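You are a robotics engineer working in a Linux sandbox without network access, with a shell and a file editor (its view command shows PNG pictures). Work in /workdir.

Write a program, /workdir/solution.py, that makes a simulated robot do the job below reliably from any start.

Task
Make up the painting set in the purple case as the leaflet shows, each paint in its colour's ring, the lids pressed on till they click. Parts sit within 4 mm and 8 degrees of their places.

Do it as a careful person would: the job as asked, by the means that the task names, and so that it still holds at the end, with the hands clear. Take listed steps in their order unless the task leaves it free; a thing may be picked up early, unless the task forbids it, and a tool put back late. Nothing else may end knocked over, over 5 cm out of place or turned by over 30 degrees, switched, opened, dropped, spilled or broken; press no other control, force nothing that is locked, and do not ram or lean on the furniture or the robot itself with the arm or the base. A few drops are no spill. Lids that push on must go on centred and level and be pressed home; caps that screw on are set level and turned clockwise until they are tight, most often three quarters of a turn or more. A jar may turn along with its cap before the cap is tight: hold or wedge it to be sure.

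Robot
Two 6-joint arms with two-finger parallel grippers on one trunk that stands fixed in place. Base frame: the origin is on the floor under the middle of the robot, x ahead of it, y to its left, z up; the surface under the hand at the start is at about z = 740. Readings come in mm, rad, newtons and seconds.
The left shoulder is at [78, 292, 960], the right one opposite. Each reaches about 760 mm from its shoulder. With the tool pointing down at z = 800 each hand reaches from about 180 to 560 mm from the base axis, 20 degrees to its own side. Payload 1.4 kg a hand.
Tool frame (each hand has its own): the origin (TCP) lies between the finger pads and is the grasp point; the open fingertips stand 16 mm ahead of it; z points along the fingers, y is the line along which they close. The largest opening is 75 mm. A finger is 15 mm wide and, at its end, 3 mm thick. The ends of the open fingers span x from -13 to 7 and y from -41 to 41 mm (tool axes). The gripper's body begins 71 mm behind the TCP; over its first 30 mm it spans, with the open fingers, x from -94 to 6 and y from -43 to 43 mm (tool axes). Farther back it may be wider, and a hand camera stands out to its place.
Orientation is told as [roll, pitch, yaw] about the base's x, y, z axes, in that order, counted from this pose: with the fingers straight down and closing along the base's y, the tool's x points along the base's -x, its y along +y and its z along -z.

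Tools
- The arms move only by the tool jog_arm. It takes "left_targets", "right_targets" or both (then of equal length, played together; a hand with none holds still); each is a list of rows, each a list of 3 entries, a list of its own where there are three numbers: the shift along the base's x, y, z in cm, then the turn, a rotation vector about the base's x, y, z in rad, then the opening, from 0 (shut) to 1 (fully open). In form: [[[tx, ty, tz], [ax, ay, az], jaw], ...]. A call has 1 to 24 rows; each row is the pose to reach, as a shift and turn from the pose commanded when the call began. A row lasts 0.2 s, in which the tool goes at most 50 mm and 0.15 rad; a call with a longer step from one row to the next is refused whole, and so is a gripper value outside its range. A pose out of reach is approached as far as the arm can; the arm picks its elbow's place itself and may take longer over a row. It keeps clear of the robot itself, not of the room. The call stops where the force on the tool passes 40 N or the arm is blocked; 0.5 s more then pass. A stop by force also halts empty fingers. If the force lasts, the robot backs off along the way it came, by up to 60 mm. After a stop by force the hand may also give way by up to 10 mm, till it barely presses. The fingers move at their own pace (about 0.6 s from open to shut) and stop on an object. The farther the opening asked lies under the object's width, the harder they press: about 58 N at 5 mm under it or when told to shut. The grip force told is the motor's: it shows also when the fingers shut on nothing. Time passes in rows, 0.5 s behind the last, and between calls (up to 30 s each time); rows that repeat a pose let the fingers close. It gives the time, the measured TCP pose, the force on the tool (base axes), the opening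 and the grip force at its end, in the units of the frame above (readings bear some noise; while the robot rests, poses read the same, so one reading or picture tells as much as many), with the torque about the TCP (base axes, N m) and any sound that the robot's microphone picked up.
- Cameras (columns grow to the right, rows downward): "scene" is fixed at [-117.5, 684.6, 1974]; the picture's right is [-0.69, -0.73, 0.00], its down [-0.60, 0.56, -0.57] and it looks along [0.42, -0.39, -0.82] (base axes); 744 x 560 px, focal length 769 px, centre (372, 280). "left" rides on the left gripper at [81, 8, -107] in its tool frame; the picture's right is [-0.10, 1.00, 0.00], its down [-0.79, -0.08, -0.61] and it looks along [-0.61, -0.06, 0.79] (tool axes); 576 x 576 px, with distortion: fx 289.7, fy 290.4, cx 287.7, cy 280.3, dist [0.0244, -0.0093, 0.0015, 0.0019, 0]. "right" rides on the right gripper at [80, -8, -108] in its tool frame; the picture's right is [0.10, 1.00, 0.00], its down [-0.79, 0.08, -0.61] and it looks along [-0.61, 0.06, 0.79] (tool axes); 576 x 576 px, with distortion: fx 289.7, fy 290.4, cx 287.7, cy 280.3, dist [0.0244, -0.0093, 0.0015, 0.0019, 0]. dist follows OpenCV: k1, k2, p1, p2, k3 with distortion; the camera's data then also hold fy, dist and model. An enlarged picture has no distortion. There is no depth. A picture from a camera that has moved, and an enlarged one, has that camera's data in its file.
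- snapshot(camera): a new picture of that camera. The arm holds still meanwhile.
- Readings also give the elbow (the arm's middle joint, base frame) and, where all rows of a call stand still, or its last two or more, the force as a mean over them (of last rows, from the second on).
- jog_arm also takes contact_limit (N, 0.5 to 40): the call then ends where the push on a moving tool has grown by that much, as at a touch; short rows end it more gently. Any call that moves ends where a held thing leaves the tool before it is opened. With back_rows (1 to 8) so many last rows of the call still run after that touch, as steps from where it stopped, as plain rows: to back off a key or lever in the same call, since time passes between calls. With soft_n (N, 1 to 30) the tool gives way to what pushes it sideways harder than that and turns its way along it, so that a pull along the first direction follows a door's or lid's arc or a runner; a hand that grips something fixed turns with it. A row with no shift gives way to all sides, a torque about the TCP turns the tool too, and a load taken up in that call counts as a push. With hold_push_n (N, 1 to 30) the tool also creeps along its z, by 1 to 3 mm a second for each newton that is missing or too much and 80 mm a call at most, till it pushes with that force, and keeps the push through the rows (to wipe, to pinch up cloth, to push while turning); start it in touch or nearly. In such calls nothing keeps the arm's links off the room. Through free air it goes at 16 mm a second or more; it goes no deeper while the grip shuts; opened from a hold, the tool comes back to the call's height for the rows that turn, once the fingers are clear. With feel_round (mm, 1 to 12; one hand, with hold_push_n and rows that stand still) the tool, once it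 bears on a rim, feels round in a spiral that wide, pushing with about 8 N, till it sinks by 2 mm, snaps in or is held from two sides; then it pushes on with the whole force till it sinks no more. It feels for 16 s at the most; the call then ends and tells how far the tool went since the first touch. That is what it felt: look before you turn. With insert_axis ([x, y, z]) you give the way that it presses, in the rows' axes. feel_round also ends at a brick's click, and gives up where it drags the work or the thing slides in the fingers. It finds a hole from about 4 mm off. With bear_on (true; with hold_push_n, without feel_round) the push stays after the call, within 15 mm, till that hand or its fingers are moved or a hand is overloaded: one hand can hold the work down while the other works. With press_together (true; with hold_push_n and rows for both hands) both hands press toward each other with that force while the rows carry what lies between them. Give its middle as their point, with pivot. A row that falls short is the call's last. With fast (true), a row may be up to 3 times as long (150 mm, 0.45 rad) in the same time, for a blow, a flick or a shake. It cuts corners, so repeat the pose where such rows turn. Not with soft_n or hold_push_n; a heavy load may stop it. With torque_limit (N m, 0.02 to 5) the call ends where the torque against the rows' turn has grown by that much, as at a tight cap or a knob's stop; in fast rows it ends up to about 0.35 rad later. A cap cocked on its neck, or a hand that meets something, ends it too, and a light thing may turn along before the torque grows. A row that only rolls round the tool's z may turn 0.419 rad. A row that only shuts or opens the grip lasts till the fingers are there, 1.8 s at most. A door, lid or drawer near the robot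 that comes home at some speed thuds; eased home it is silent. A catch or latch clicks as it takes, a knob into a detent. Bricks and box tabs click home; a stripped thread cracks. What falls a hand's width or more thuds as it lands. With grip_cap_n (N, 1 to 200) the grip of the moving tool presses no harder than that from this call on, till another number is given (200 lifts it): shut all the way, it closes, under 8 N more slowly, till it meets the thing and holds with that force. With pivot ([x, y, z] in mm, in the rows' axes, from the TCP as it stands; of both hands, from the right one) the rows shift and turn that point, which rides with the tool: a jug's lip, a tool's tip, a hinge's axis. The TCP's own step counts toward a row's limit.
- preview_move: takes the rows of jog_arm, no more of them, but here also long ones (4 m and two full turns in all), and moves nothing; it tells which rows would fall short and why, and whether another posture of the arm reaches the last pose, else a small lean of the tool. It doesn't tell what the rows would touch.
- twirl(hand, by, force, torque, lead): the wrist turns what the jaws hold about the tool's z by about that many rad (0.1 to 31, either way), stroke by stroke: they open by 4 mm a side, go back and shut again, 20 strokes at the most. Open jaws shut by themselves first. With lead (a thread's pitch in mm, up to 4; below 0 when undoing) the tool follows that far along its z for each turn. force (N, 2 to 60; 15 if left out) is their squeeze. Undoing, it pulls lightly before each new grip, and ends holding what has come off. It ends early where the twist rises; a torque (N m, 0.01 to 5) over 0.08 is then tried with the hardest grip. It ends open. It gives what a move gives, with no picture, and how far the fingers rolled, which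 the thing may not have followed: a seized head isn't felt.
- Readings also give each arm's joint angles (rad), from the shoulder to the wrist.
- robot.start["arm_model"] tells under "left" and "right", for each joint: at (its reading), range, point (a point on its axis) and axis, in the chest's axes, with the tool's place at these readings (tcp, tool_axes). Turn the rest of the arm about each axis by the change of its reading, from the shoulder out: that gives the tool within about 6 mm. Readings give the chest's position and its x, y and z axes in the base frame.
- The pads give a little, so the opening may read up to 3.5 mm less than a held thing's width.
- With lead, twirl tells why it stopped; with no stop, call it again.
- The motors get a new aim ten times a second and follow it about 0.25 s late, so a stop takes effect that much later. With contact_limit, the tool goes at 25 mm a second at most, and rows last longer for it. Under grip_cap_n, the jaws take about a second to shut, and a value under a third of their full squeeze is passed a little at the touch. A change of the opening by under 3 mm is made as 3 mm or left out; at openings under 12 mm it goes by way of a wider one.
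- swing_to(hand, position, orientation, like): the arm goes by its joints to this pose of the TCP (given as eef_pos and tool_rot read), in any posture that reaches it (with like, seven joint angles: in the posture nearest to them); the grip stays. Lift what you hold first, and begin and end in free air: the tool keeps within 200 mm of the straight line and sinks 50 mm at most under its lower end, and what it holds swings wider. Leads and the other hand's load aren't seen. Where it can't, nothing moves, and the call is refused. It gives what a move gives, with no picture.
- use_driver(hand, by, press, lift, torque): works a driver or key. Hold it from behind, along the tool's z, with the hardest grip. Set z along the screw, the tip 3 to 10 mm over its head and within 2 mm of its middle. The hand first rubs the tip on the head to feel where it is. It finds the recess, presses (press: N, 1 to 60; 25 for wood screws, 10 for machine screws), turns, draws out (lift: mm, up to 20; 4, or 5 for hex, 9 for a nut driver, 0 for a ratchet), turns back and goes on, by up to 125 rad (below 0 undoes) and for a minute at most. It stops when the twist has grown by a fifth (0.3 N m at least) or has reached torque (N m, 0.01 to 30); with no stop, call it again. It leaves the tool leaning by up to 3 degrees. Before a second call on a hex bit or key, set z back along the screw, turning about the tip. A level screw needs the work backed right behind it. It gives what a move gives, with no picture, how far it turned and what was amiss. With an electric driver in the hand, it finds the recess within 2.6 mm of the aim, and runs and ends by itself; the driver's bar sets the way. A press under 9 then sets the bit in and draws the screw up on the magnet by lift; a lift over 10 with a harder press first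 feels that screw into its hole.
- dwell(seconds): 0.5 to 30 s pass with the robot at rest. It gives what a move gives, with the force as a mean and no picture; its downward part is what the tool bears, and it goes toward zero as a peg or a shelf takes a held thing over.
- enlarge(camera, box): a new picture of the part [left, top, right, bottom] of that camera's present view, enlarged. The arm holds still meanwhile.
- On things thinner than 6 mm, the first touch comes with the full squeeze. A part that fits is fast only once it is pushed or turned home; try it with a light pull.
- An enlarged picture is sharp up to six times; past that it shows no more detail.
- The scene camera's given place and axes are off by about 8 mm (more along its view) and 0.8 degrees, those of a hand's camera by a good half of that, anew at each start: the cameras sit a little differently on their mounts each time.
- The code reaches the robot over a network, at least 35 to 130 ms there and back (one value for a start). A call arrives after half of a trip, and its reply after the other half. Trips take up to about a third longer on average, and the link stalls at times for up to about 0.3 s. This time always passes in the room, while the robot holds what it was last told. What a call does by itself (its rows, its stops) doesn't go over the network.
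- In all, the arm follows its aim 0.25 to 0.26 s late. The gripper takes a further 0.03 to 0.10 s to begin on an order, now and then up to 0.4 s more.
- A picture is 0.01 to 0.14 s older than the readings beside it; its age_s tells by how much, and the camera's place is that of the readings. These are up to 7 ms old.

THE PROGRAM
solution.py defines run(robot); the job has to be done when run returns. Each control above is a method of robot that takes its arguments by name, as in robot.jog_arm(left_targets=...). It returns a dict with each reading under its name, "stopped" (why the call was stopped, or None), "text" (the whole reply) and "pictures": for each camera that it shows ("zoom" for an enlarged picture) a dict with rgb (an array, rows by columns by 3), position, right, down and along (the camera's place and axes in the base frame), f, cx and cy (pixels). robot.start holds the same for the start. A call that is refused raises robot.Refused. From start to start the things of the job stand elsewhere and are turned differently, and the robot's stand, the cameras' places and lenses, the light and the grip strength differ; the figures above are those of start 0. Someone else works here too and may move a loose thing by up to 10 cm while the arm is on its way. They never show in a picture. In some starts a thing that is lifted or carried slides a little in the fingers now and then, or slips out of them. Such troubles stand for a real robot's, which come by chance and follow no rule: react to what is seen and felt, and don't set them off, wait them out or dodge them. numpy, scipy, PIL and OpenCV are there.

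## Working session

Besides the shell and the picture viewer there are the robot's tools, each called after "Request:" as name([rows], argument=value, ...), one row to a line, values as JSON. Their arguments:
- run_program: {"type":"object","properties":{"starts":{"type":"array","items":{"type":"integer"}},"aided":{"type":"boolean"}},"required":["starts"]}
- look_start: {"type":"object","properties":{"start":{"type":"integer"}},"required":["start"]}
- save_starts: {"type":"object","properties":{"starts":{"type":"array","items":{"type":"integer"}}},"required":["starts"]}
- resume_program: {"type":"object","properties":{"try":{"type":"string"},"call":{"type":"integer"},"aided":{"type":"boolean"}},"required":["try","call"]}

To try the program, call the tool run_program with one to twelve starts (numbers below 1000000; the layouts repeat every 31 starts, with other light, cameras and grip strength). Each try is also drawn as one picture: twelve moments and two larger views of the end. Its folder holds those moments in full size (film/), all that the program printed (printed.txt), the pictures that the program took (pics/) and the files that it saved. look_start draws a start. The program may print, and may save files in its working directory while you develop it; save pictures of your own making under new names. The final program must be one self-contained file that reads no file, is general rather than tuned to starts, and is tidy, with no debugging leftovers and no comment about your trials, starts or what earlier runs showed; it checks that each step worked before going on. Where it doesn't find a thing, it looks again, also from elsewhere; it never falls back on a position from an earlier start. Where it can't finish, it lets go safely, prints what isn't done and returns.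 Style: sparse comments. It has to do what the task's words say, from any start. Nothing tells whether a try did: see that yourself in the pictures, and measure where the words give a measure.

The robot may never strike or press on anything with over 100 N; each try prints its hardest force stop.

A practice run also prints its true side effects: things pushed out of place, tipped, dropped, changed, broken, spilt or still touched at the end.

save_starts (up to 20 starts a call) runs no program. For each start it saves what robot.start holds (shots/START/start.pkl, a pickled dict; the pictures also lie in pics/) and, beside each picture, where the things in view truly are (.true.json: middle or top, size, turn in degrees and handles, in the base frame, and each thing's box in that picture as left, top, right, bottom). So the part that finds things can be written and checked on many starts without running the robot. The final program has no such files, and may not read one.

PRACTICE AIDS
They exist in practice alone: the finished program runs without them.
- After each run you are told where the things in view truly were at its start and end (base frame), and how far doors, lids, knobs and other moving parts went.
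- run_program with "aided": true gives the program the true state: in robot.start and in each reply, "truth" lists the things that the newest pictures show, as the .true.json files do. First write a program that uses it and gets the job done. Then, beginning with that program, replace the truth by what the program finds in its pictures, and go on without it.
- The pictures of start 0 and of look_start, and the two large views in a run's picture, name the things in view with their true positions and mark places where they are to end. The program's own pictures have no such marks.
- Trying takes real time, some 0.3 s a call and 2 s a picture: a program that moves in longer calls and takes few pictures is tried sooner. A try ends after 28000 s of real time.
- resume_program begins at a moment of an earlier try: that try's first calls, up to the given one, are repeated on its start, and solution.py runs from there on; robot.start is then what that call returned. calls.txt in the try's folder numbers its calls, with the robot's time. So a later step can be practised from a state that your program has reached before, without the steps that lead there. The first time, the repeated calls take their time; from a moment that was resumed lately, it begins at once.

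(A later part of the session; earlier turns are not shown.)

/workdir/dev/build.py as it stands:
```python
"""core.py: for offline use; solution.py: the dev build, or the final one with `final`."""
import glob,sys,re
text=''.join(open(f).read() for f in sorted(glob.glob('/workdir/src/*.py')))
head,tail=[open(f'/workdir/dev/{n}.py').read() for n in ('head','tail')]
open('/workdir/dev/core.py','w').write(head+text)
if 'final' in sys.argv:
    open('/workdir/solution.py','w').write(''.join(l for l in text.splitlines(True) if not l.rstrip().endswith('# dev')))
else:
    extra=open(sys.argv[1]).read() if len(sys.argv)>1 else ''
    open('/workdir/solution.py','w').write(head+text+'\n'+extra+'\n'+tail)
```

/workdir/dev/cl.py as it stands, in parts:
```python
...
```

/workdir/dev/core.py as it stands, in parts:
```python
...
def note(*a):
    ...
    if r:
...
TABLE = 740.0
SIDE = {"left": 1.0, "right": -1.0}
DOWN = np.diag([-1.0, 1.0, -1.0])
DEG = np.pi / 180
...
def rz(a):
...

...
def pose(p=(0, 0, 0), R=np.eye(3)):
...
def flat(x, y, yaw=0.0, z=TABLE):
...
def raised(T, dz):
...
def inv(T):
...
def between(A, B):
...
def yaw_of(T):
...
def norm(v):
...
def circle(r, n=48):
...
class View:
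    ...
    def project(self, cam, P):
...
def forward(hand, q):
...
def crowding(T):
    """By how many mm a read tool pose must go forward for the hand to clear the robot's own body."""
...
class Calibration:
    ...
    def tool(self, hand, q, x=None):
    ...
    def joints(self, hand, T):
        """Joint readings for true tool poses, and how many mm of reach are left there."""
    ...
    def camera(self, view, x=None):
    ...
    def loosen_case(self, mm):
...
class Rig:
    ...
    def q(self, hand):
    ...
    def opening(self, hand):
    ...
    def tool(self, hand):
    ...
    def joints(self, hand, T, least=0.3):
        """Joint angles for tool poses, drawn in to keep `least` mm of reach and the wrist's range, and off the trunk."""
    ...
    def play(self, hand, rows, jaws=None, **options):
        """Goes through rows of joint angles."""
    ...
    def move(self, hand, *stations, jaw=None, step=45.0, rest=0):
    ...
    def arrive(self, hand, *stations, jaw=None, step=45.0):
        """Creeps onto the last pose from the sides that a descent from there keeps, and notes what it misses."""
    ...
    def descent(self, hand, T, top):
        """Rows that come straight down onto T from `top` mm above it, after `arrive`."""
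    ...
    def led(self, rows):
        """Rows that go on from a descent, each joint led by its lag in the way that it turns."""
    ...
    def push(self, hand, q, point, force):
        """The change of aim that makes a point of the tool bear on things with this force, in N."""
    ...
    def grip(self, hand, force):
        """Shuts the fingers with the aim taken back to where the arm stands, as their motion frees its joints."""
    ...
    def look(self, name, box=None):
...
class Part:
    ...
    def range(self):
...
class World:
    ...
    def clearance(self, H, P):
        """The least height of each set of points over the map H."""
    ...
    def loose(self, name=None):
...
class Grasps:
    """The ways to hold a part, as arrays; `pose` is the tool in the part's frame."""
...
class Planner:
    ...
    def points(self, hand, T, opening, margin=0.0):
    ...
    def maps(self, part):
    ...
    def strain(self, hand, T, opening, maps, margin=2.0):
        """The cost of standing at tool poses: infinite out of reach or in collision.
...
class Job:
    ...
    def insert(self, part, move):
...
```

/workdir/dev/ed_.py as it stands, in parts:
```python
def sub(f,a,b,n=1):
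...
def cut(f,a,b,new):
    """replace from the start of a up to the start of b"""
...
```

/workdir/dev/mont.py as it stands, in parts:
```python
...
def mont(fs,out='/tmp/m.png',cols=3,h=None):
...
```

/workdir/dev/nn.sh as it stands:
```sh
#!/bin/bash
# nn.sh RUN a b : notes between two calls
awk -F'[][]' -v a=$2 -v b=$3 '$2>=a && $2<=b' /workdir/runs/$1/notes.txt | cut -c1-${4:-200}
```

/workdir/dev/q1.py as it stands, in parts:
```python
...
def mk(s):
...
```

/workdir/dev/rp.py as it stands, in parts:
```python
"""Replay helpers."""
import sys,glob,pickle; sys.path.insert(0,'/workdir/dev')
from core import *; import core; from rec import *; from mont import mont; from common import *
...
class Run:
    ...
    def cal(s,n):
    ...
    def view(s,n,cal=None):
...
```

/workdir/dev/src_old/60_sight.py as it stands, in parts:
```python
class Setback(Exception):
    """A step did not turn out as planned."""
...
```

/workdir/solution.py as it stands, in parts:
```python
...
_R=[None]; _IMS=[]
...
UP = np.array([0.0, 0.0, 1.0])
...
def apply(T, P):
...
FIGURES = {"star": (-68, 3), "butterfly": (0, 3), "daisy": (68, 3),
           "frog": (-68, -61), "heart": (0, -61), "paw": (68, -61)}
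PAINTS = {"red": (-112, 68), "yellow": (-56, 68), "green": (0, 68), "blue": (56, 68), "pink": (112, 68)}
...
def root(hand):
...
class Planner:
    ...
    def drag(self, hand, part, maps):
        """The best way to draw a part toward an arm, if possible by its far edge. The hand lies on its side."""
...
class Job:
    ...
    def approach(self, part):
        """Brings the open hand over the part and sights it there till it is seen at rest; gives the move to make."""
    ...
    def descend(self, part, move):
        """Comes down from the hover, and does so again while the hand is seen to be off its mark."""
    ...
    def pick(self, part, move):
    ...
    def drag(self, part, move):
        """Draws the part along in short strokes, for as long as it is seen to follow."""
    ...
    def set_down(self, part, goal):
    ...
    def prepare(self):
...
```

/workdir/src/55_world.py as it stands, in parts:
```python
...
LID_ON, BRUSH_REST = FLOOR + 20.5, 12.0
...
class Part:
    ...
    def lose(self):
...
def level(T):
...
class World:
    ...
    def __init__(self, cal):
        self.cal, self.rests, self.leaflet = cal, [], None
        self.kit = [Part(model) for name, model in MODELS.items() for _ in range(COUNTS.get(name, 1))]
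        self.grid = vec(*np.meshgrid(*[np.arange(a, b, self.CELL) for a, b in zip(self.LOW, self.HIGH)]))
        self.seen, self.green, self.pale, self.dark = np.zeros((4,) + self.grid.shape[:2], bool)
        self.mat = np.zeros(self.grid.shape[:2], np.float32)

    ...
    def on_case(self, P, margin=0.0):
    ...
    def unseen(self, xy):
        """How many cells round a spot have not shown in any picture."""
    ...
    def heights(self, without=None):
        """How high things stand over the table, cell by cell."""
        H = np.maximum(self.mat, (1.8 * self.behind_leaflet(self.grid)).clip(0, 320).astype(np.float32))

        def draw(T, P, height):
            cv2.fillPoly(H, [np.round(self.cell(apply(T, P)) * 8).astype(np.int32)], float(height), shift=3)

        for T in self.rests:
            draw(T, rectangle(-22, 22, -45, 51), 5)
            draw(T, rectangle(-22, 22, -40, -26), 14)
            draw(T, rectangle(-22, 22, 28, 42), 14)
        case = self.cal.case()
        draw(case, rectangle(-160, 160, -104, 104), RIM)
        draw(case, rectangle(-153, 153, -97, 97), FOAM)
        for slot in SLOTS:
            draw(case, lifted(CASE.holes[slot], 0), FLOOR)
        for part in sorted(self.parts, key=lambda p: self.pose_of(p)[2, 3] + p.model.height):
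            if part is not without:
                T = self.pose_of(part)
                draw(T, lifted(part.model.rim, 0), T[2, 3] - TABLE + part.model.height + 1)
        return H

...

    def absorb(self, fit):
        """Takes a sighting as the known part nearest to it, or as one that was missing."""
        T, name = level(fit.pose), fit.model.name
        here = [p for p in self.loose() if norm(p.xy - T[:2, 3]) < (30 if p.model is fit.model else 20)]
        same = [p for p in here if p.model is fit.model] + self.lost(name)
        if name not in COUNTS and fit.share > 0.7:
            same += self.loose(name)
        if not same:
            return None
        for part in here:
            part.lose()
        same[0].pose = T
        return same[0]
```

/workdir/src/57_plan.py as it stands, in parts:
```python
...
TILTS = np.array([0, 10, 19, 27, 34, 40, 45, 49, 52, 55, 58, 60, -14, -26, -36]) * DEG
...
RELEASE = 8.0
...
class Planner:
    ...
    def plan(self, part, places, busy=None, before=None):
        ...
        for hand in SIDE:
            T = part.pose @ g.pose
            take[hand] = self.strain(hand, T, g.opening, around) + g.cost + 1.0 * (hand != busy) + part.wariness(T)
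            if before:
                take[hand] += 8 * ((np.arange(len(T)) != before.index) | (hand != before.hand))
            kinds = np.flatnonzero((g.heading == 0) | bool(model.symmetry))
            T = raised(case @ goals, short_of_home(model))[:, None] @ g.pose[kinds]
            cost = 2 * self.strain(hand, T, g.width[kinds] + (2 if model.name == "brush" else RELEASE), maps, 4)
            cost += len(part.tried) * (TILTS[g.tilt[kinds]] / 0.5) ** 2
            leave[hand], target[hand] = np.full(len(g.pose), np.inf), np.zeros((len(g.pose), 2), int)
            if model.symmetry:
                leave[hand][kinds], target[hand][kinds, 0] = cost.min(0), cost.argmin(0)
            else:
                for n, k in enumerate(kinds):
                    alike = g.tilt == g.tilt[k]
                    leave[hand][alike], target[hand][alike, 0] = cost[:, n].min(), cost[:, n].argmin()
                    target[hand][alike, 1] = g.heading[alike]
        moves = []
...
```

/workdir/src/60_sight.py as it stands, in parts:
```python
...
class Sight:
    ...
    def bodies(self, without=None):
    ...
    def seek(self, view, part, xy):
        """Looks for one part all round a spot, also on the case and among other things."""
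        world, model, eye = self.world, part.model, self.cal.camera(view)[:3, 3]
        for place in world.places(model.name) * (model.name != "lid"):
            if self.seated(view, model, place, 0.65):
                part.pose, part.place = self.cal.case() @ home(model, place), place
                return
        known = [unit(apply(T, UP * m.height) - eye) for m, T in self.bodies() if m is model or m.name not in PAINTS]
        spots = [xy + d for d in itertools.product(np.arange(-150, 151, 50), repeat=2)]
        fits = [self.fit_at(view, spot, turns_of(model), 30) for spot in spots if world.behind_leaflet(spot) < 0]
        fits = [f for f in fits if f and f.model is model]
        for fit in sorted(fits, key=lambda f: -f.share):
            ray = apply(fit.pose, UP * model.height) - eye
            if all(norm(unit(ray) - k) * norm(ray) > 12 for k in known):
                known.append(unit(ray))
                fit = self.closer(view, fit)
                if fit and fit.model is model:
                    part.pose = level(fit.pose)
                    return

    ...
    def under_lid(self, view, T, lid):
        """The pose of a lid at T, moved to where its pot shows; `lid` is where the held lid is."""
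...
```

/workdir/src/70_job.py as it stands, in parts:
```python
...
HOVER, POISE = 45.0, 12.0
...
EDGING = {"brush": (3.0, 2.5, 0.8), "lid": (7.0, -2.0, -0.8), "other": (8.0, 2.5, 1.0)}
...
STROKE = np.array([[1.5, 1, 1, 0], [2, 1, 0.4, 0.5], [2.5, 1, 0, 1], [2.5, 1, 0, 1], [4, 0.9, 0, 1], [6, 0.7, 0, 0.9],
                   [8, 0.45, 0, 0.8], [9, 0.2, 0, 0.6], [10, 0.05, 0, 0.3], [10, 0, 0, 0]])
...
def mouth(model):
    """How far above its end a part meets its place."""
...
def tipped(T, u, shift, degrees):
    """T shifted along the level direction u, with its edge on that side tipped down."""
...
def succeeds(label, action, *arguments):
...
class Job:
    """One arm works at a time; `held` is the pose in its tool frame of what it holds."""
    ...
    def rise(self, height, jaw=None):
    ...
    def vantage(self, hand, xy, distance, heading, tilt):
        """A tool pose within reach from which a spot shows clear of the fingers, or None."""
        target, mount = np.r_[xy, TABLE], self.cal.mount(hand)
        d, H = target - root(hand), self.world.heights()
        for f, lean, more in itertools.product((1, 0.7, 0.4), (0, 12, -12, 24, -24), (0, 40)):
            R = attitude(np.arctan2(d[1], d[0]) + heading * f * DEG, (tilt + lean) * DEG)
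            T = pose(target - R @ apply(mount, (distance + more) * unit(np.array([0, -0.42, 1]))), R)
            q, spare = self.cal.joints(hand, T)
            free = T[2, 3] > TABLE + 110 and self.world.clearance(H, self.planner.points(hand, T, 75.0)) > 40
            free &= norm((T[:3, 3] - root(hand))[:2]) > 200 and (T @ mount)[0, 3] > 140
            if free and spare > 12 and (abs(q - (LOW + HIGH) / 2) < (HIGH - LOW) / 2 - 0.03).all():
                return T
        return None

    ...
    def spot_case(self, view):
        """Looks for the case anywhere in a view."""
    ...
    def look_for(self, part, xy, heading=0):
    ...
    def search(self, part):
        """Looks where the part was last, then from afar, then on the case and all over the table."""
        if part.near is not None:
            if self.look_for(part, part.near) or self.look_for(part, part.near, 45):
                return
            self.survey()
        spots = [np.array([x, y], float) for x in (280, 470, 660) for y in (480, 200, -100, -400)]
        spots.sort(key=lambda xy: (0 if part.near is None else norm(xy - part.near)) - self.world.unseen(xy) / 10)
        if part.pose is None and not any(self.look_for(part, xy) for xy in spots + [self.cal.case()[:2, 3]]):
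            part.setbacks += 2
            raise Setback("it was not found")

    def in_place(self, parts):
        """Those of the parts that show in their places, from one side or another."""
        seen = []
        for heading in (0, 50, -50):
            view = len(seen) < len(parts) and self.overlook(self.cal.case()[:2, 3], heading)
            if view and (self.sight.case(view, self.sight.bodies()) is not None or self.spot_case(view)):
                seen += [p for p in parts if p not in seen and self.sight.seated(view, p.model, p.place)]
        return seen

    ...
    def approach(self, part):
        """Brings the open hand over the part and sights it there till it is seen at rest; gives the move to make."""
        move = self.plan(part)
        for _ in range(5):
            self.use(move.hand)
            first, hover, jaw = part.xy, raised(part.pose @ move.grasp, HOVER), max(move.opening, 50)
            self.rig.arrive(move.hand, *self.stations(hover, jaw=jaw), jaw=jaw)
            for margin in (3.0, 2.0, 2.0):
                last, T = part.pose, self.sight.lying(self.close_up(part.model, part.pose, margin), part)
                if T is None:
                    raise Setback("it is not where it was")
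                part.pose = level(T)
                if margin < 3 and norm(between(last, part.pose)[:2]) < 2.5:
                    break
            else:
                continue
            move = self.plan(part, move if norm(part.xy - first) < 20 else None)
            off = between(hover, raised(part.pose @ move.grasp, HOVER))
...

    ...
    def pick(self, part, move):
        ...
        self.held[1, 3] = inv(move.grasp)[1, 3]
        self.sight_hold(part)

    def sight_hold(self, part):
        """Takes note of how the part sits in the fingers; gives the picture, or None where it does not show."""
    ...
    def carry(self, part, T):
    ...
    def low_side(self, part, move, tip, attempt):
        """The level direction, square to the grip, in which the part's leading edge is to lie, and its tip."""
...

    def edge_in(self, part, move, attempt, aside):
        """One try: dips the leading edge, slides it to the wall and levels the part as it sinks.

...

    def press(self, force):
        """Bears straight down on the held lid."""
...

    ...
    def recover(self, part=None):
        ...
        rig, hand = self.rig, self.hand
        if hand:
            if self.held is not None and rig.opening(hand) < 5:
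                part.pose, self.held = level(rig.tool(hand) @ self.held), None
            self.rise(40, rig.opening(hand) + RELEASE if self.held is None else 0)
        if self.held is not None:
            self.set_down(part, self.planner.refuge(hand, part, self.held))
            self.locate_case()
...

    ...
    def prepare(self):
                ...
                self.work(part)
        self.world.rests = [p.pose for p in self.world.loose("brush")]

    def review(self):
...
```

```bash
cd /workdir && cat > /tmp/b.py <<'E'
import sys; sys.path.insert(0,'dev')
from q1 import *
from rp import Run
R=Run('024_start26'); cal=R.cal(143); print(cal.x[:17], cal.x[17:34])
W=mk(26); W.cal.x[:34]=cal.x[:34]
P=Planner(W); b=sorted(W.loose('brush'),key=lambda p:p.xy[0])
for p,xy in zip(b,((218.8,292.2),(261.5,289.4))):
    p.pose=flat(*xy,yaw_of(p.pose),752.)
W.rests=[p.pose for p in b]
p=b[0]; print(p.pose.round(2)); g=Grasps(p.model); maps=P.maps(p)
for hand in SIDE:
    T=p.pose@g.pose; c=P.strain(hand,T,g.opening,maps); q,sp=W.cal.joints(hand,T); q2=W.cal.joints(hand,raised(T,50))[0]
    cr=crowding(forward(hand,q)); cl=W.clearance(maps[1],P.points(hand,T,g.opening,2))
    for i in range(len(T)):
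        if g.tilt[i] in(0,2) and (hand=='left' or sp[i]>0): print(hand,g.heading[i],g.tilt[i],i%9-4,round(c[i],1),q[i].round(2),round(sp[i]),'crowd',round(cr[i]),'clear',round(cl[i],1),(q2[i]-q[i]).round(2)[[2,3]])
E
python3 /tmp/b.py
```

```text
[ 0.   0.  -0.   0.1  0.  -0.1 11.3  1.1 -3.4 -0.  -0.  -6.8 -3.4 10.5  0.   0.   0. ] [ 0.   0.   0.   0.   0.  -0.  10.6  3.4 -1.7  0.  -0.   1.1 -1.3 -4.1  0.   0.   0. ]
[[ -1.   -0.1   0.  218.8]
 [  0.1  -1.    0.  292.2]
 [  0.    0.    1.  752. ]
 [  0.    0.    0.    1. ]]
left 9 0 -4 inf [ 0.2  0.8  2.1  1.1  1.4 -1.4] 185 crowd 0 clear -2.3 [0.  0.1]
left 9 0 -3 2.0 [ 0.2  0.6  2.2  0.9  1.5 -1.4] 226 crowd 0 clear 0.5 [-0.   0.2]
left 9 0 -2 0.1 [ 0.3  0.4  2.4  0.7  1.5 -1.4] 269 crowd 0 clear 2.8 [-0.1  0.2]
left 9 0 -1 inf [ 0.3  0.2  2.6  0.5  1.5 -1.4] 315 crowd 8 clear 5.5 [-0.1  0.3]
left 9 0 0 inf [ 0.3 -0.   2.8  0.3  1.5 -1.3] 363 crowd 26 clear 8.5 [-0.1  0.3]
left 9 0 1 inf [ 0.4 -0.2  3.   0.1  1.6 -1.2] 411 crowd 41 clear 5.5 [-0.1  0.5]
left 9 0 2 inf [ 0.5 -0.4  3.2 -0.1  1.7 -1.1] 459 crowd 55 clear 2.8 [-0.2  0.6]
left 9 0 3 inf [ 0.8 -0.3  3.4 -0.5  1.9 -0.9] 497 crowd 67 clear 0.5 [-0.2  1.2]
left 9 0 4 inf [ 1.3 -3.1  3.3  2.5  2.3 -0.5] 495 crowd 77 clear -1.3 [-0.1 -1.5]
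left 9 2 -4 inf [ 0.   0.8  2.   1.1  1.3 -1.6] 180 crowd 0 clear -3.5 [0.  0.1]
left 9 2 -3 2.2 [ 0.   0.6  2.2  0.9  1.3 -1.6] 221 crowd 0 clear 0.5 [-0.   0.2]
left 9 2 -2 0.2 [-0.   0.4  2.4  0.8  1.2 -1.6] 264 crowd 0 clear 2.8 [-0.1  0.2]
left 9 2 -1 inf [-0.   0.2  2.6  0.6  1.2 -1.7] 310 crowd 0 clear 5.5 [-0.1  0.3]
left 9 2 0 inf [-0.1 -0.   2.8  0.4  1.2 -1.7] 357 crowd 21 clear 8.5 [-0.1  0.3]
left 9 2 1 inf [-0.1 -0.3  3.   0.2  1.2 -1.8] 404 crowd 41 clear 5.5 [-0.1  0.4]
left 9 2 2 inf [-0.2 -0.5  3.2  0.1  1.1 -1.9] 449 crowd 59 clear 2.8 [-0.2  0.5]
left 9 2 3 inf [-0.5 -0.8  3.3  0.2  0.9 -2.1] 484 crowd 73 clear 0.5 [-0.2  0.7]
left 9 2 4 inf [-1.2  0.8  3.3 -0.8  0.7 -3. ] 490 crowd 83 clear -1.3 [-0.1  1.8]
left 27 0 -4 inf [-1.2  1.4  3.4 -1.9  0.7  0.4] 494 crowd 86 clear -1.3 [-0.1  2.4]
left 27 0 -3 inf [-0.8 -0.   3.3 -0.6  1.1  0.8] 487 crowd 66 clear 0.5 [-0.2  1.2]
left 27 0 -2 inf [-0.5 -0.3  3.2 -0.1  1.3  1.1] 449 crowd 41 clear 2.8 [-0.1  0.6]
left 27 0 -1 inf [-0.3 -0.2  3.   0.1  1.4  1.2] 404 crowd 29 clear 5.5 [-0.1  0.4]
left 27 0 0 inf [-0.2 -0.   2.8  0.3  1.5  1.3] 358 crowd 14 clear 8.5 [-0.1  0.3]
left 27 0 1 inf [-0.2  0.2  2.6  0.5  1.6  1.4] 311 crowd 0 clear 5.5 [-0.1  0.3]
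left 27 0 2 0.1 [-0.1  0.4  2.4  0.7  1.6  1.4] 266 crowd 0 clear 2.8 [-0.1  0.2]
left 27 0 3 2.0 [-0.1  0.6  2.2  0.9  1.6  1.5] 223 crowd 0 clear 0.5 [-0.   0.2]
left 27 0 4 inf [-0.1  0.8  2.   1.1  1.7  1.5] 182 crowd 0 clear -2.3 [0.  0.1]
left 27 2 -4 inf [ 0.9 -3.   3.2  2.4  2.3  2.4] 470 crowd 75 clear -1.3 [-0.1 -0.9]
left 27 2 -3 inf [ 0.3 -2.   3.3  1.2  2.   1.8] 481 crowd 62 clear 0.5 [-0.2 -0.3]
left 27 2 -2 inf [ 0.2 -0.6  3.2  0.1  1.9  1.7] 458 crowd 49 clear 2.8 [-0.2  0.5]
left 27 2 -1 inf [ 0.2 -0.3  3.   0.2  1.9  1.7] 411 crowd 33 clear 5.5 [-0.1  0.4]
left 27 2 0 inf [ 0.2 -0.1  2.8  0.4  1.9  1.7] 362 crowd 18 clear 8.5 [-0.1  0.3]
left 27 2 1 inf [0.1 0.2 2.6 0.5 1.9 1.7] 313 crowd 2 clear 5.5 [-0.1  0.3]
left 27 2 2 0.2 [0.1 0.4 2.4 0.7 1.9 1.7] 267 crowd 0 clear 2.8 [-0.1  0.2]
left 27 2 3 2.2 [0.1 0.6 2.2 0.9 1.9 1.6] 223 crowd 0 clear 0.5 [-0.   0.2]
left 27 2 4 inf [0.1 0.8 2.  1.1 1.8 1.6] 182 crowd 0 clear -3.5 [0.  0.1]
```

```bash
cd /workdir/dev && ./nn.sh 024_start28 30 105 120 | grep -E "scan|SETB" | head -40; python3 cl.py 024_start28 30 104 | grep -c enlarge; python3 - <<'E'
import sys; sys.path.insert(0,'/workdir/dev')
from rp import *
R=Run('024_start28'); ims=[]
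for n in range(1,105):
    l=R.L.get(n)
    if l and l['call']=='enlarge':
        b=l['kw']['box']; h=l['kw']['camera']
        v=R.view(n); cam=R.cal(n).camera(v); u=v.project(cam,np.array([[204,-307,760.]]))[0]
        H,W=pic(l)['rgb'].shape[:2]
        if 0<u[0]<W and 0<u[1]<H and ((np.array([204,-307,760.])-cam[:3,3])@cam[:3,2])>0:
            im=pic(l)['rgb'].copy(); cv2.circle(im,tuple(int(a) for a in u),30,(255,0,0),2); cv2.putText(im,f'{n} {h}',(5,25),0,.9,(255,255,0),2); ims.append(im); print(n,h,u)
mont(ims[:8],cols=4,h=400)
E
```

```text
[40] scan scene lost ['star', 'butterfly', 'daisy', 'frog', 'heart', 'paw', 'red', 'yellow', 'green', 'pink', 'lid', 'li
[40] scan scene lost ['star', 'butterfly', 'daisy', 'frog', 'heart', 'paw', 'yellow', 'green', 'pink', 'lid', 'lid', 'li
[40] scan scene lost ['star', 'butterfly', 'daisy', 'paw', 'yellow', 'green', 'pink', 'lid', 'lid', 'lid', 'lid']
[40] scan scene lost ['star', 'butterfly', 'daisy', 'paw', 'yellow', 'green', 'pink', 'lid', 'lid']
[40] scan scene lost ['star', 'butterfly', 'daisy', 'paw', 'green', 'lid']
[40] scan scene lost ['butterfly', 'green', 'lid']
[40] scan scene lost ['butterfly', 'green']
[40] scan scene lost ['butterfly', 'green']
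[40] scan scene lost ['butterfly', 'green']
[43] scan right lost ['butterfly', 'green']
[45] scan right lost ['butterfly', 'green']
[51] scan left lost ['butterfly', 'green']
[56] scan right lost ['butterfly', 'green']
[62] scan left lost ['green']
[67] scan right lost ['green']
[69] scan right lost ['green']
[75] scan left lost ['green']
[77] scan left lost ['green']
[79] scan left lost ['green']
[81] scan left lost ['green']
[83] scan left lost ['green']
[88] scan right lost ['green']
[93] scan left lost ['green']
[95] scan left lost ['green']
[97] scan left lost ['green']
[102] scan right lost ['green']
[104] scan right lost ['green']
[104] SETBACK green it was not found
31
3 scene [484.9 498. ]
13 left [161.6 264.6]
15 left [280.7 380.4]
31 scene [258.3 444. ]
32 scene [569.1 533.5]
34 scene [240.  439.6]
37 scene [301.4 493.8]
40 scene [484.9 498. ]
45 right [383.7   4. ]
67 right [381.7  10.1]
```

View /tmp/m.png

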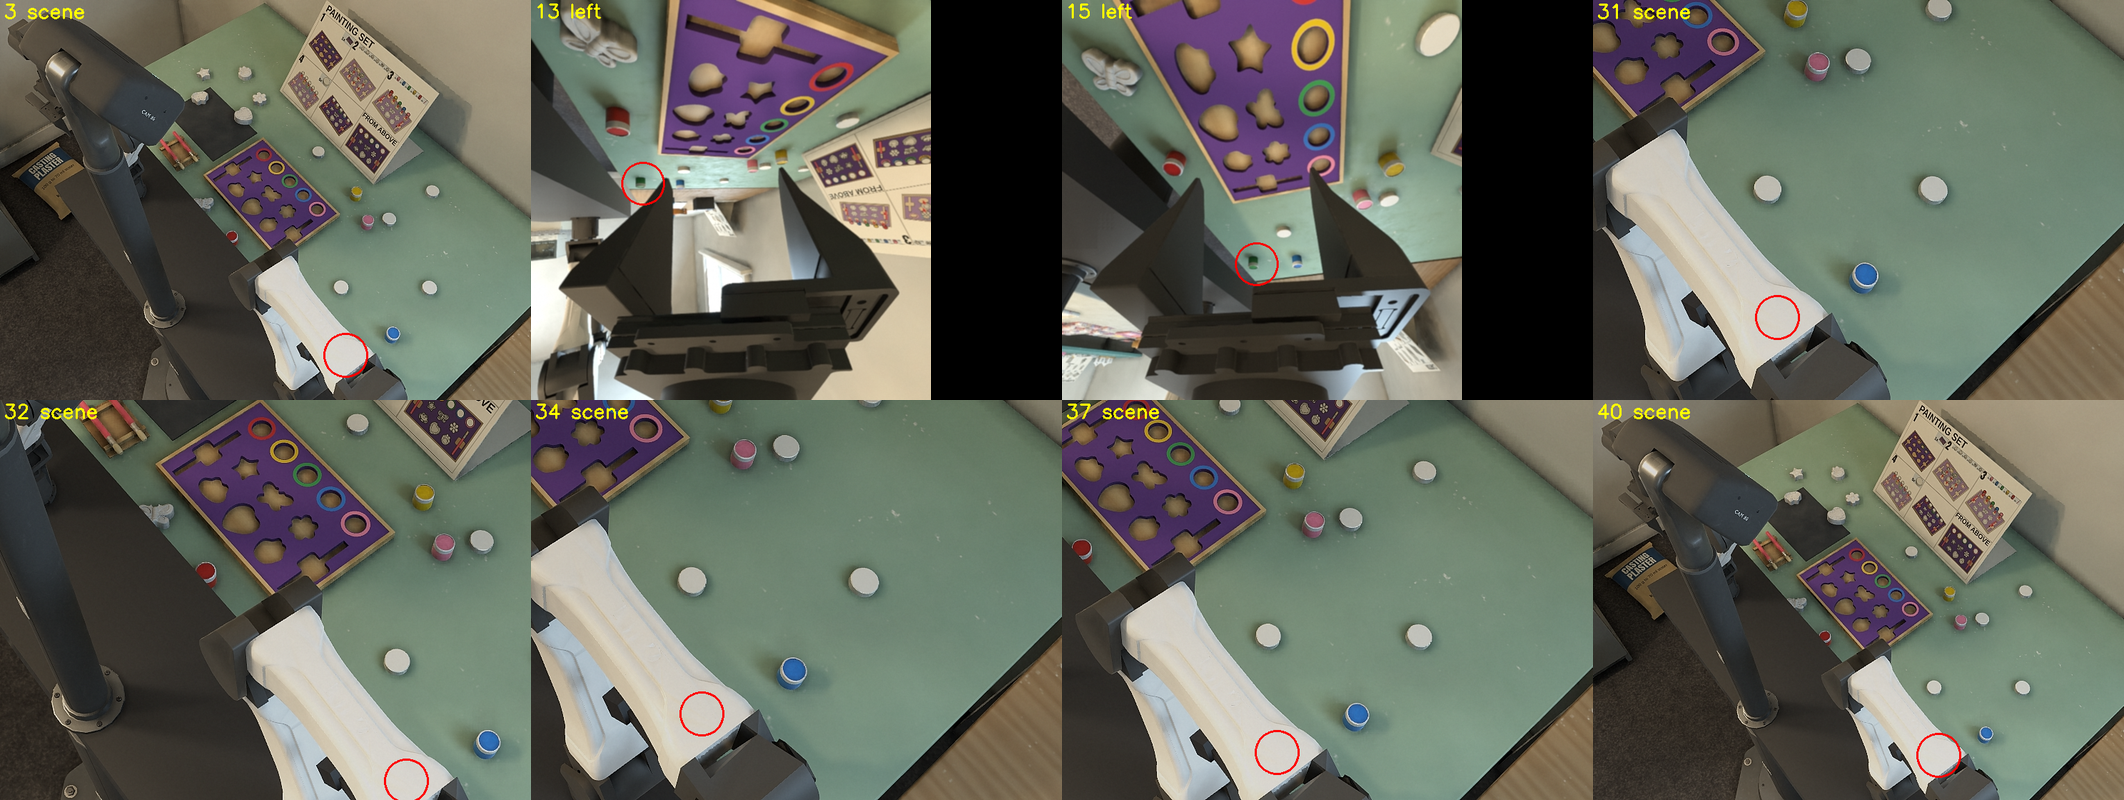

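```bash
cd /workdir/dev && cp -r ../src src_024 && cat > /tmp/e.py <<'E'
from ed_ import *
# rests follow the sightings
sub('55_world.py','self.cal, self.rests, self.leaflet = cal, [], None','self.cal, self.rests, self.leaflet = cal, {}, None')
sub('55_world.py','for T in self.rests:','for T in self.rests.values():')
sub('55_world.py','''    def absorb(self, fit):''','''    def put(self, part, T):
        """Takes note of where a part lies, and of the rest under a brush."""
        part.pose = level(T)
        if part.model.name == "brush" and not self.on_case(part.xy, 20) and T[2, 3] > TABLE + BRUSH_REST - 4:
            self.rests[part] = part.pose

    def absorb(self, fit):''')
sub('55_world.py','''        T, name = level(fit.pose), fit.model.name
''','''        T, name = fit.pose, fit.model.name
''')
sub('55_world.py','''        if not same:
            return None
        for part in here:
            part.lose()
        same[0].pose = T
        return same[0]
''','''        if same:
            for part in here:
                part.lose()
            self.put(same[0], T)
''')
sub('60_sight.py','''                    part.pose = level(fit.pose)
''','''                    world.put(part, fit.pose)
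''')
sub('70_job.py','''                part.pose = level(T)
                if margin''','''                self.world.put(part, T)
                if margin''')
sub('70_job.py','''        self.world.rests = [p.pose for p in self.world.loose("brush")]
''','')
# search
sub('70_job.py','(0, 12, -12, 24, -24), (0, 40))','(0, 12, -12, 24, -24, -36), (0, 40))')
cut('70_job.py','''        spots = [np.array([x, y], float) for x in (280''','''    def in_place''','''        spots = list(itertools.product((210.0, 380.0, 550.0, 700.0), (450.0, 150.0, -150.0, -420.0)))
        while spots and part.pose is None:
            spots.sort(key=lambda xy: self.world.unseen(xy) / 10 - (0 if part.near is None else norm(xy - part.near)))
            self.look_for(part, np.array(spots.pop()))
        if part.pose is None and not self.look_for(part, self.cal.case()[:2, 3]):
            part.setbacks += 2
            raise Setback("it was not found")

''')
# recover
cut('70_job.py','''        if hand:
            if self.held is not None and rig.opening(hand) < 5:''','''        if self.held is not None:
            self.set_down''','''        if hand:
            self.rise(40, rig.opening(hand) + RELEASE if self.held is None else 0)
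        if self.held is not None and rig.opening(hand) < 5:
            part.pose, self.held = level(rig.tool(hand) @ self.held), None
''')
sub('70_job.py','''        self.sight_hold(part)
        rig.play(hand, rig.descent(hand, raised(goal, -3)''','''        if self.sight_hold(part) is None and rig.opening(hand) < 5:
            raise Setback("it has left the fingers")
        rig.play(hand, rig.descent(hand, raised(goal, -3)''')
cut('70_job.py','''    def edge_in(self''','''    def press(self''','''    def poise(self, part, move, offset):
        """Holds the part over its place, at `offset` of the mouth; gives the mouth's pose as it shows from there."""
        rig, hand, model = self.rig, self.hand, part.model
        top, from_above = raised(move.goal, mouth(model)), False
        for left in (2, 1, 0):
            self.carry(part, offset(self.cal.case() @ top))
            view = self.sight_hold(part)
            if view is None:
                raise Setback("it does not show in the fingers")
            now = rig.tool(hand) @ self.held
            self.cal.loosen_case(0 if from_above else 1)
            case = self.sight.case(rig.look(hand), self.sight.bodies(part) + [(model, now)])
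            if case is None and left and not from_above:
                from_above = True
                self.sight_from_above(part)
                continue
            case = self.cal.case() if case is None else case
            off = between(now, offset(case @ top))
            if norm(off[:3]) < 7 and norm(off[3:]) < 6 * DEG:
                break
        note("poise", off[:3], off[3:] / DEG, "miss", rig.miss[:3])  # dev
        end = self.sight.under_lid(view, case @ move.goal, now) if model.name == "lid" else case @ move.goal
        return raised(end, mouth(model))

    def sight_from_above(self, part):
        """Rises and finds the case anew, where it does not show from low over it."""
        rig, hand = self.rig, self.hand
        rig.arrive(hand, raised(rig.tool(hand), 60))
        self.cal.loosen_case(3)
        if self.sight.case(rig.look(hand), self.sight.bodies(part) + [(part.model, rig.tool(hand) @ self.held)]) is None:
            if not any(self.spot_case(rig.look(name)) for name in ("scene", hand)):
                raise Setback("the case is not where it was")

    def edge_in(self, part, move, attempt, aside):
        """One try: dips the leading edge, slides it to the wall and levels the part as it sinks.

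        Aims `aside` mm along the grip. Gives where the part has got to from the mouth of its place."""
        rig, hand, model = self.rig, self.hand, part.model
        tip, short, force = EDGING.get(model.name, EDGING["other"])
        u, tip = self.low_side(part, move, tip, attempt)
        top = self.poise(part, move, lambda T: raised(tipped(T, u, -short, tip), POISE))
        goal = pose(aside * rig.tool(hand)[:3, 1] + 1.2 * (attempt >= 3) * rz(2.4 * attempt)[:, 0]) @ top
        T = np.array([raised(tipped(goal, u, -short * s, tip * t), -depth) for depth, t, s, _ in STROKE]) @ inv(self.held)
        q = rig.joints(hand, pose(rig.miss[:3]) @ T)
        q = q + rig.push(hand, q[0], self.held[:3, 3], force * STROKE[:, 3:] * u)
        succeeds(model.name, rig.play, hand, np.r_[rig.descent(hand, T[0], POISE + STROKE[0, 0]), rig.led(q)])
        end = between(top, rig.tool(hand) @ self.held)
        note("EDGE", model.name, "u", u[:2], "end", end[:3], end[3:] / DEG)  # dev
        return end[:3]

''')
sub('57_plan.py','''            cost += len(part.tried) * (TILTS[g.tilt[kinds]] / 0.5) ** 2
''','''            tilt = TILTS[g.tilt[kinds]]
            cost += len(part.tried) * (tilt / 0.5) ** 2 + (tilt / DEG - 48).clip(0)
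''')
E
python3 - < /tmp/e.py; sed -i 's/if m.name==.brush.: W.rests.append(p.pose)/W.put(p,p.pose)/' q1.py; grep -n "absorb\|rests" ../src/*.py sv.py; cd /workdir && python3 dev/build.py && cat > /tmp/v.py <<'E'
import sys; sys.path.insert(0,'dev')
from q1 import *
W=mk(28); J=Job.__new__(Job); J.cal,J.world,J.planner=W.cal,W,Planner(W)
for x in (210,380,550,700):
    out=[]
    for y in (450,150,-150,-420):
        r=[]
        for h in SIDE:
            T=J.vantage(h,np.array([x,y],float),300,0,15)
            r.append('-' if T is None else f"{h[0]}{np.arctan2(*(T[:3,:3]@DOWN)[2,[0,2]])/DEG:.0f}")
        out.append('/'.join(r))
    print(x,out)
E
python3 /tmp/v.py; cat dev/x_drag.py | head -40; cat dev/tail.py | head -60
```

```text
../src/55_world.py:54:        self.cal, self.rests, self.leaflet = cal, {}, None
../src/55_world.py:124:        for T in self.rests.values():
../src/55_world.py:175:            self.rests[part] = part.pose
../src/55_world.py:177:    def absorb(self, fit):
../src/60_sight.py:106:                world.absorb(fit)
210 ['l-9/-', 'l3/r15', 'l15/r3', 'l39/r-9']
380 ['l15/-', 'l15/r27', 'l27/r15', '-/r15']
550 ['l15/-', 'l15/r39', 'l39/r15', '-/r15']
700 ['l39/-', 'l39/-', '-/r39', '-/r27']
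STRETCHED = -1
def _run(self):
    self.prepare()
    far=lambda p:-min(norm(p.xy-root(h)[:2]) for h in SIDE)
    W=self.world
    figs=sorted([p for p in W.loose() if p.model.name in FIGURES],key=far)[:2]
    pots=sorted([p for p in W.loose() if p.model.name in PAINTS],key=far)[:2]
    lids=sorted(W.loose('lid'),key=far)[:1]
    W.places=lambda name:['red'] if name=='lid' else [name]
    for part,force in zip(figs+pots+lids,(4.0,7.0,4.0,2.5,4.0)):
        def act():
            move=self.approach(part)
            if move.pull is None: raise Setback('no drag')
            self.descend(part,move); self.drag(part,move,force)
            self.sight.lying(self.close_up(part.model,part.pose,3),part)
        note('XXX',part.model.name,far(part),force)
        if not succeeds(part.model.name,act): succeeds('rec',self.recover)
Job.run=_run
def run(robot):
    robot=_R[0]=_Rec(robot); robot.job=Job(robot)
    try: robot.job.run()
    finally: note('clock',robot.job.rig.state['clock'])
```

```bash
cd /workdir && cat > dev/x_rows.py <<'E'
V1 = np.array([[0.5, 1, 1, 0, 0], [0.5, 1, 1, 0, 0.6], [0.5, 1, 1, 0, 1], [0.7, 1, 0.6, 0.3, 1], [1, 1, 0.2, 0.7, 1], [1, 1, 0, 1, 1],
               [1, 1, 0, 1, 1], [1.5, 0.8, 0, 1, 1], [2, 0.55, 0, 1, 1], [3, 0.3, 0, 0.8, 1], [5, 0.1, 0, 0.5, 0.8], [8, 0, 0, 0.2, 0.4], [9.5, 0, 0, 0, 0]])
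V0 = np.c_[STROKE, np.zeros(len(STROKE))]
def trial(self, part, move, table, tip, short, force, down, label, attempt=0):
    rig, hand, model = self.rig, self.hand, part.model
    u, tip = self.low_side(part, move, tip, attempt)
    top = self.poise(part, move, lambda T: raised(tipped(T, u, -short, tip), POISE))
    T = np.array([raised(tipped(top, u, -short * s, tip * t), -depth) for depth, t, s, _, _ in table]) @ inv(self.held)
    q = rig.joints(hand, pose(rig.miss[:3]) @ T)
    q = q + rig.push(hand, q[0], self.held[:3, 3], force * table[:, 3:4] * u - down * table[:, 4:] * UP)
    v = np.cross(UP, u)
    def where():
        e = between(top, rig.tool(hand) @ self.held)
        return f"{e[:3] @ u:5.1f}{e[:3] @ v:5.1f}{e[2]:5.1f}{e[3:] @ v / DEG:5.1f} |"
    rig.play(hand, rig.descent(hand, T[0], POISE + table[0, 0]))
    out = [where()]
    for row in rig.led(q):
        rig.play(hand, [row]); out.append(where())
    note("ROWS", model.name, label, "tilt", round(np.arccos(-move.grasp[2, 2]) / DEG), "ux", round(u[0], 1), "\n   " + "".join(out))
def hold(self, part):
    for _ in range(6):
        move = self.approach(part); self.descend(part, move)
        if isinstance(move, Drag): self.drag(part, move); continue
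        self.pick(part, move)
        if move.place: return move
        self.set_down(part, move.goal)
def _run(self):
    self.prepare(); W = self.world
    rng = lambda xy: min(norm(apply(self.cal.case(), [*xy, 0])[:2] - root(h)[:2]) for h in SIDE)
    fig = max(FIGURES, key=lambda k: rng(FIGURES[k])); pot = max(PAINTS, key=lambda k: rng(PAINTS[k]))
    def a():
        part = W.loose(fig)[0]; move = hold(self, part)
        for k in range(4):
            trial(self, part, move, V0, 8, 2.5, 1.0, 0, "V0", k) ; trial(self, part, move, V1, 10, 2.5, 0.8, 1.2, "V1", k)
        self.insert(part, move)
    def b():
        part = W.loose(pot)[0]; self.insert(part, hold(self, part))
        part = min(W.loose("lid"), key=lambda p: p.range); move = hold(self, part)
        for k in range(4):
            trial(self, part, move, V0, 7, -2, -0.8, 0, "V0"); trial(self, part, move, V1, 11, -2.5, -0.6, 1.2, "V1")
    for act in (b, a):
        if not succeeds("x", act): pass
        p = [p for p in W.kit if p.pose is not None and not p.place]
        if self.held is not None:
            part = min(W.loose("lid" if act is b else fig), key=lambda p: p.range); succeeds("rec", self.recover, part); self.held = None
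Job.run = _run
def run(robot):
    robot=_R[0]=_Rec(robot); robot.job=Job(robot)
    try: robot.job.run()
    finally: note('clock',robot.job.rig.state['clock'])
E
python3 dev/build.py dev/x_rows.py && tail -5 solution.py
```

```text
def run(robot):
    robot=_R[0]=_Rec(robot); robot.job=Job(robot)
    try: robot.job.run()
    finally: note('clock',robot.job.rig.state['clock'])
```

Request:
run_program(starts=[10,5,0,4], aided=true)

```text
start 10: the program ran to its end; ended at 407 s after 258 calls; force stops 0; side effects: none; picture: runs/025_start10/film.png
truly, at the start (base frame, mm): painting set case middle [557.0, 108.0, 749.0], turned -174.0 degrees; chunky plaster star middle [680.0, 600.0, 749.0], turned -80.0 degrees; chunky plaster butterfly middle [487.0, 287.0, 749.0], turned 155.0 degrees; chunky plaster daisy middle [501.0, 628.0, 749.0], turned 35.0 degrees; chunky plaster frog middle [341.0, 112.0, 749.0], turned -99.0 degrees; chunky plaster heart middle [328.0, 306.0, 749.0], turned -163.0 degrees; chunky plaster paw middle [366.0, 570.0, 749.0], turned -18.0 degrees; red paint pot middle [394.0, -254.0, 755.0], turned -148.0 degrees; yellow paint pot middle [590.0, -290.0, 755.0], turned -51.0 degrees; green paint pot middle [476.0, -190.0, 755.0], turned -155.0 degrees; blue paint pot middle [490.0, -128.0, 755.0], turned 24.0 degrees; pink paint pot middle [565.0, -212.0, 755.0], turned -13.0 degrees; chunky paint brush middle [374.0, 436.0, 757.0], turned 170.0 degrees; chunky paint brush middle [417.0, 428.0, 757.0], turned 170.0 degrees; paint pot lid middle [336.0, -52.0, 746.0], turned 89.0 degrees; paint pot lid middle [474.0, -296.0, 746.0], turned 64.0 degrees
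truly, at the end (base frame, mm): painting set case middle [561.0, 107.0, 749.0], turned -174.0 degrees; chunky plaster star middle [443.0, -36.0, 756.0], turned 176.0 degrees; chunky plaster butterfly middle [487.0, 287.0, 749.0], turned 155.0 degrees; chunky plaster daisy middle [501.0, 628.0, 749.0], turned 35.0 degrees; chunky plaster frog middle [341.0, 112.0, 749.0], turned -99.0 degrees; chunky plaster heart middle [328.0, 306.0, 749.0], turned -163.0 degrees; chunky plaster paw middle [366.0, 570.0, 749.0], turned -18.0 degrees; red paint pot middle [682.0, 50.0, 767.0], turned -174.0 degrees; yellow paint pot middle [590.0, -290.0, 755.0], turned -51.0 degrees; green paint pot middle [476.0, -190.0, 755.0], turned -155.0 degrees; blue paint pot middle [490.0, -134.0, 755.0], turned 34.0 degrees; pink paint pot middle [565.0, -212.0, 755.0], turned -13.0 degrees; chunky paint brush middle [374.0, 436.0, 757.0], turned 170.0 degrees; chunky paint brush middle [417.0, 428.0, 757.0], turned 170.0 degrees; paint pot lid middle [359.0, -261.0, 746.0], turned 132.0 degrees; paint pot lid middle [474.0, -296.0, 746.0], turned 64.0 degrees
x: stopped in row 9 (left hand): the held thing left the tool; the commanded pose is now the measured one
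[257] SETBACK x stopped in row 9 (left hand): 
[258] clock 406.80

start 5: the program ran to its end; ended at 143 s after 73 calls; force stops 0; side effects: ps butterfly is still touched; picture: runs/025_start5/film.png
truly, at the start (base frame, mm): painting set case middle [519.0, 25.0, 749.0], turned -90.0 degrees; chunky plaster star middle [697.0, 148.0, 749.0], turned 8.0 degrees; chunky plaster butterfly middle [720.0, -3.0, 749.0], turned -83.0 degrees; chunky plaster daisy middle [724.0, 348.0, 749.0], turned 131.0 degrees; chunky plaster frog middle [458.0, 440.0, 752.0], turned -9.0 degrees; chunky plaster heart middle [574.0, 537.0, 749.0], turned -57.0 degrees; chunky plaster paw middle [386.0, 490.0, 749.0], turned 159.0 degrees; red paint pot middle [796.0, -340.0, 755.0], turned 179.0 degrees; yellow paint pot middle [385.0, -300.0, 755.0], turned 122.0 degrees; green paint pot middle [688.0, -151.0, 755.0], turned 40.0 degrees; blue paint pot middle [374.0, -74.0, 755.0], turned 49.0 degrees; pink paint pot middle [507.0, -361.0, 755.0], turned -142.0 degrees; chunky paint brush middle [363.0, 284.0, 757.0], turned -180.0 degrees; chunky paint brush middle [407.0, 284.0, 757.0], turned -180.0 degrees; paint pot lid middle [709.0, -257.0, 746.0], turned -147.0 degrees; paint pot lid middle [360.0, -10.0, 746.0], turned 99.0 degrees
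truly, at the end (base frame, mm): painting set case middle [519.0, 25.0, 749.0], turned -90.0 degrees; chunky plaster star middle [697.0, 148.0, 749.0], turned 8.0 degrees; chunky plaster butterfly middle [679.0, -1.0, 750.0], turned -83.0 degrees; chunky plaster daisy middle [724.0, 348.0, 749.0], turned 131.0 degrees; chunky plaster frog middle [458.0, 440.0, 752.0], turned -9.0 degrees; chunky plaster heart middle [574.0, 537.0, 749.0], turned -57.0 degrees; chunky plaster paw middle [386.0, 490.0, 749.0], turned 159.0 degrees; red paint pot middle [796.0, -340.0, 755.0], turned 179.0 degrees; yellow paint pot middle [385.0, -300.0, 755.0], turned 122.0 degrees; green paint pot middle [725.0, -103.0, 755.0], turned 28.0 degrees; blue paint pot middle [374.0, -74.0, 755.0], turned 49.0 degrees; chunky paint brush middle [363.0, 284.0, 757.0], turned -180.0 degrees; chunky paint brush middle [407.0, 284.0, 757.0], turned -180.0 degrees; paint pot lid middle [709.0, -257.0, 746.0], turned -147.0 degrees; paint pot lid middle [360.0, -10.0, 746.0], turned 99.0 degrees; paint pot lid middle [439.0, -192.0, 746.0], turned -74.0 degrees
x: it is not where it was
[46] SETBACK x it is not where it was
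x: the fingers missed it
[73] SETBACK x the fingers missed it
[73] clock 143.30

start 0: the program ran to its end; ended at 422 s after 332 calls; force stops 1, the hardest at 40 N; side effects: none; picture: runs/025_start0/film.png
truly, at the start (base frame, mm): painting set case middle [519.0, 75.0, 749.0], turned -90.0 degrees; chunky plaster star middle [751.0, 430.0, 749.0], turned -16.0 degrees; chunky plaster butterfly middle [330.0, -10.0, 749.0], turned 98.0 degrees; chunky plaster daisy middle [692.0, 288.0, 749.0], turned 69.0 degrees; chunky plaster frog middle [669.0, 529.0, 749.0], turned -77.0 degrees; chunky plaster heart middle [681.0, 101.0, 749.0], turned -42.0 degrees; chunky plaster paw middle [469.0, 499.0, 752.0], turned 176.0 degrees; red paint pot middle [381.0, -142.0, 755.0], turned 10.0 degrees; yellow paint pot middle [419.0, -233.0, 755.0], turned 163.0 degrees; green paint pot middle [623.0, -226.0, 755.0], turned -80.0 degrees; blue paint pot middle [711.0, 18.0, 755.0], turned 70.0 degrees; pink paint pot middle [689.0, -152.0, 755.0], turned -175.0 degrees; chunky paint brush middle [356.0, 398.0, 757.0], turned -174.0 degrees; chunky paint brush middle [400.0, 403.0, 757.0], turned -174.0 degrees; paint pot lid middle [373.0, 76.0, 746.0], turned -158.0 degrees; paint pot lid middle [365.0, -302.0, 746.0], turned -96.0 degrees
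truly, at the end (base frame, mm): painting set case middle [521.0, 72.0, 749.0], turned -90.0 degrees; chunky plaster star middle [751.0, 430.0, 749.0], turned -16.0 degrees; chunky plaster butterfly middle [330.0, -10.0, 749.0], turned 98.0 degrees; chunky plaster daisy middle [525.0, 4.0, 757.0], turned 30.0 degrees; chunky plaster frog middle [669.0, 529.0, 749.0], turned -77.0 degrees; chunky plaster heart middle [681.0, 101.0, 749.0], turned -42.0 degrees; chunky plaster paw middle [469.0, 499.0, 752.0], turned 176.0 degrees; red paint pot middle [381.0, -142.0, 755.0], turned 10.0 degrees; yellow paint pot middle [419.0, -233.0, 755.0], turned 163.0 degrees; green paint pot middle [623.0, -226.0, 755.0], turned -80.0 degrees; blue paint pot middle [589.0, 17.0, 763.0], turned 25.0 degrees; pink paint pot middle [689.0, -152.0, 755.0], turned -175.0 degrees; chunky paint brush middle [356.0, 398.0, 757.0], turned -174.0 degrees; chunky paint brush middle [400.0, 403.0, 757.0], turned -174.0 degrees; paint pot lid middle [373.0, 76.0, 746.0], turned -158.0 degrees; paint pot lid middle [365.0, -302.0, 746.0], turned -96.0 degrees
rec: stopped in row 2 (right hand): the force on the tool passed its limit at 40 N (the readings are from after the stop); the commanded pose is now the measured one
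[200] SETBACK rec stopped in row 2 (right hand):
[332] clock 421.80

start 4: the program ran to its end; ended at 524 s after 366 calls; force stops 0; side effects: none; picture: runs/025_start4/film.png
truly, at the start (base frame, mm): painting set case middle [531.0, 75.0, 749.0], turned -92.0 degrees; chunky plaster star middle [596.0, 575.0, 749.0], turned 2.0 degrees; chunky plaster butterfly middle [729.0, 412.0, 749.0], turned 43.0 degrees; chunky plaster daisy middle [483.0, 547.0, 749.0], turned -4.0 degrees; chunky plaster frog middle [696.0, 324.0, 749.0], turned -116.0 degrees; chunky plaster heart middle [489.0, 372.0, 752.0], turned 106.0 degrees; chunky plaster paw middle [537.0, 468.0, 752.0], turned 14.0 degrees; red paint pot middle [718.0, 120.0, 755.0], turned -160.0 degrees; yellow paint pot middle [381.0, -121.0, 755.0], turned 91.0 degrees; green paint pot middle [707.0, -78.0, 755.0], turned 162.0 degrees; blue paint pot middle [379.0, -342.0, 755.0], turned 143.0 degrees; pink paint pot middle [426.0, -243.0, 755.0], turned 120.0 degrees; chunky paint brush middle [366.0, 358.0, 757.0], turned 173.0 degrees; chunky paint brush middle [410.0, 353.0, 757.0], turned 173.0 degrees; paint pot lid middle [708.0, -255.0, 746.0], turned -46.0 degrees; paint pot lid middle [663.0, -347.0, 746.0], turned -161.0 degrees
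truly, at the end (base frame, mm): painting set case middle [526.0, 78.0, 749.0], turned -93.0 degrees; chunky plaster star middle [596.0, 575.0, 749.0], turned 2.0 degrees; chunky plaster butterfly middle [729.0, 412.0, 749.0], turned 43.0 degrees; chunky plaster daisy middle [524.0, 10.0, 757.0], turned -93.0 degrees; chunky plaster frog middle [696.0, 324.0, 749.0], turned -116.0 degrees; chunky plaster heart middle [489.0, 372.0, 752.0], turned 106.0 degrees; chunky plaster paw middle [537.0, 468.0, 752.0], turned 14.0 degrees; red paint pot middle [718.0, 120.0, 755.0], turned -160.0 degrees; green paint pot middle [707.0, -78.0, 755.0], turned 162.0 degrees; blue paint pot middle [591.0, 19.0, 763.0], turned 120.0 degrees; chunky paint brush middle [366.0, 358.0, 757.0], turned 173.0 degrees; chunky paint brush middle [410.0, 353.0, 757.0], turned 173.0 degrees; paint pot lid middle [708.0, -255.0, 746.0], turned -46.0 degrees; paint pot lid middle [545.0, -143.0, 746.0], turned 78.0 degrees; paint pot lid middle [606.0, -237.0, 746.0], turned -146.0 degrees; painting set leaflet middle [859.0, 63.0, 873.0], turned -90.0 degrees
[366] clock 524.30
```

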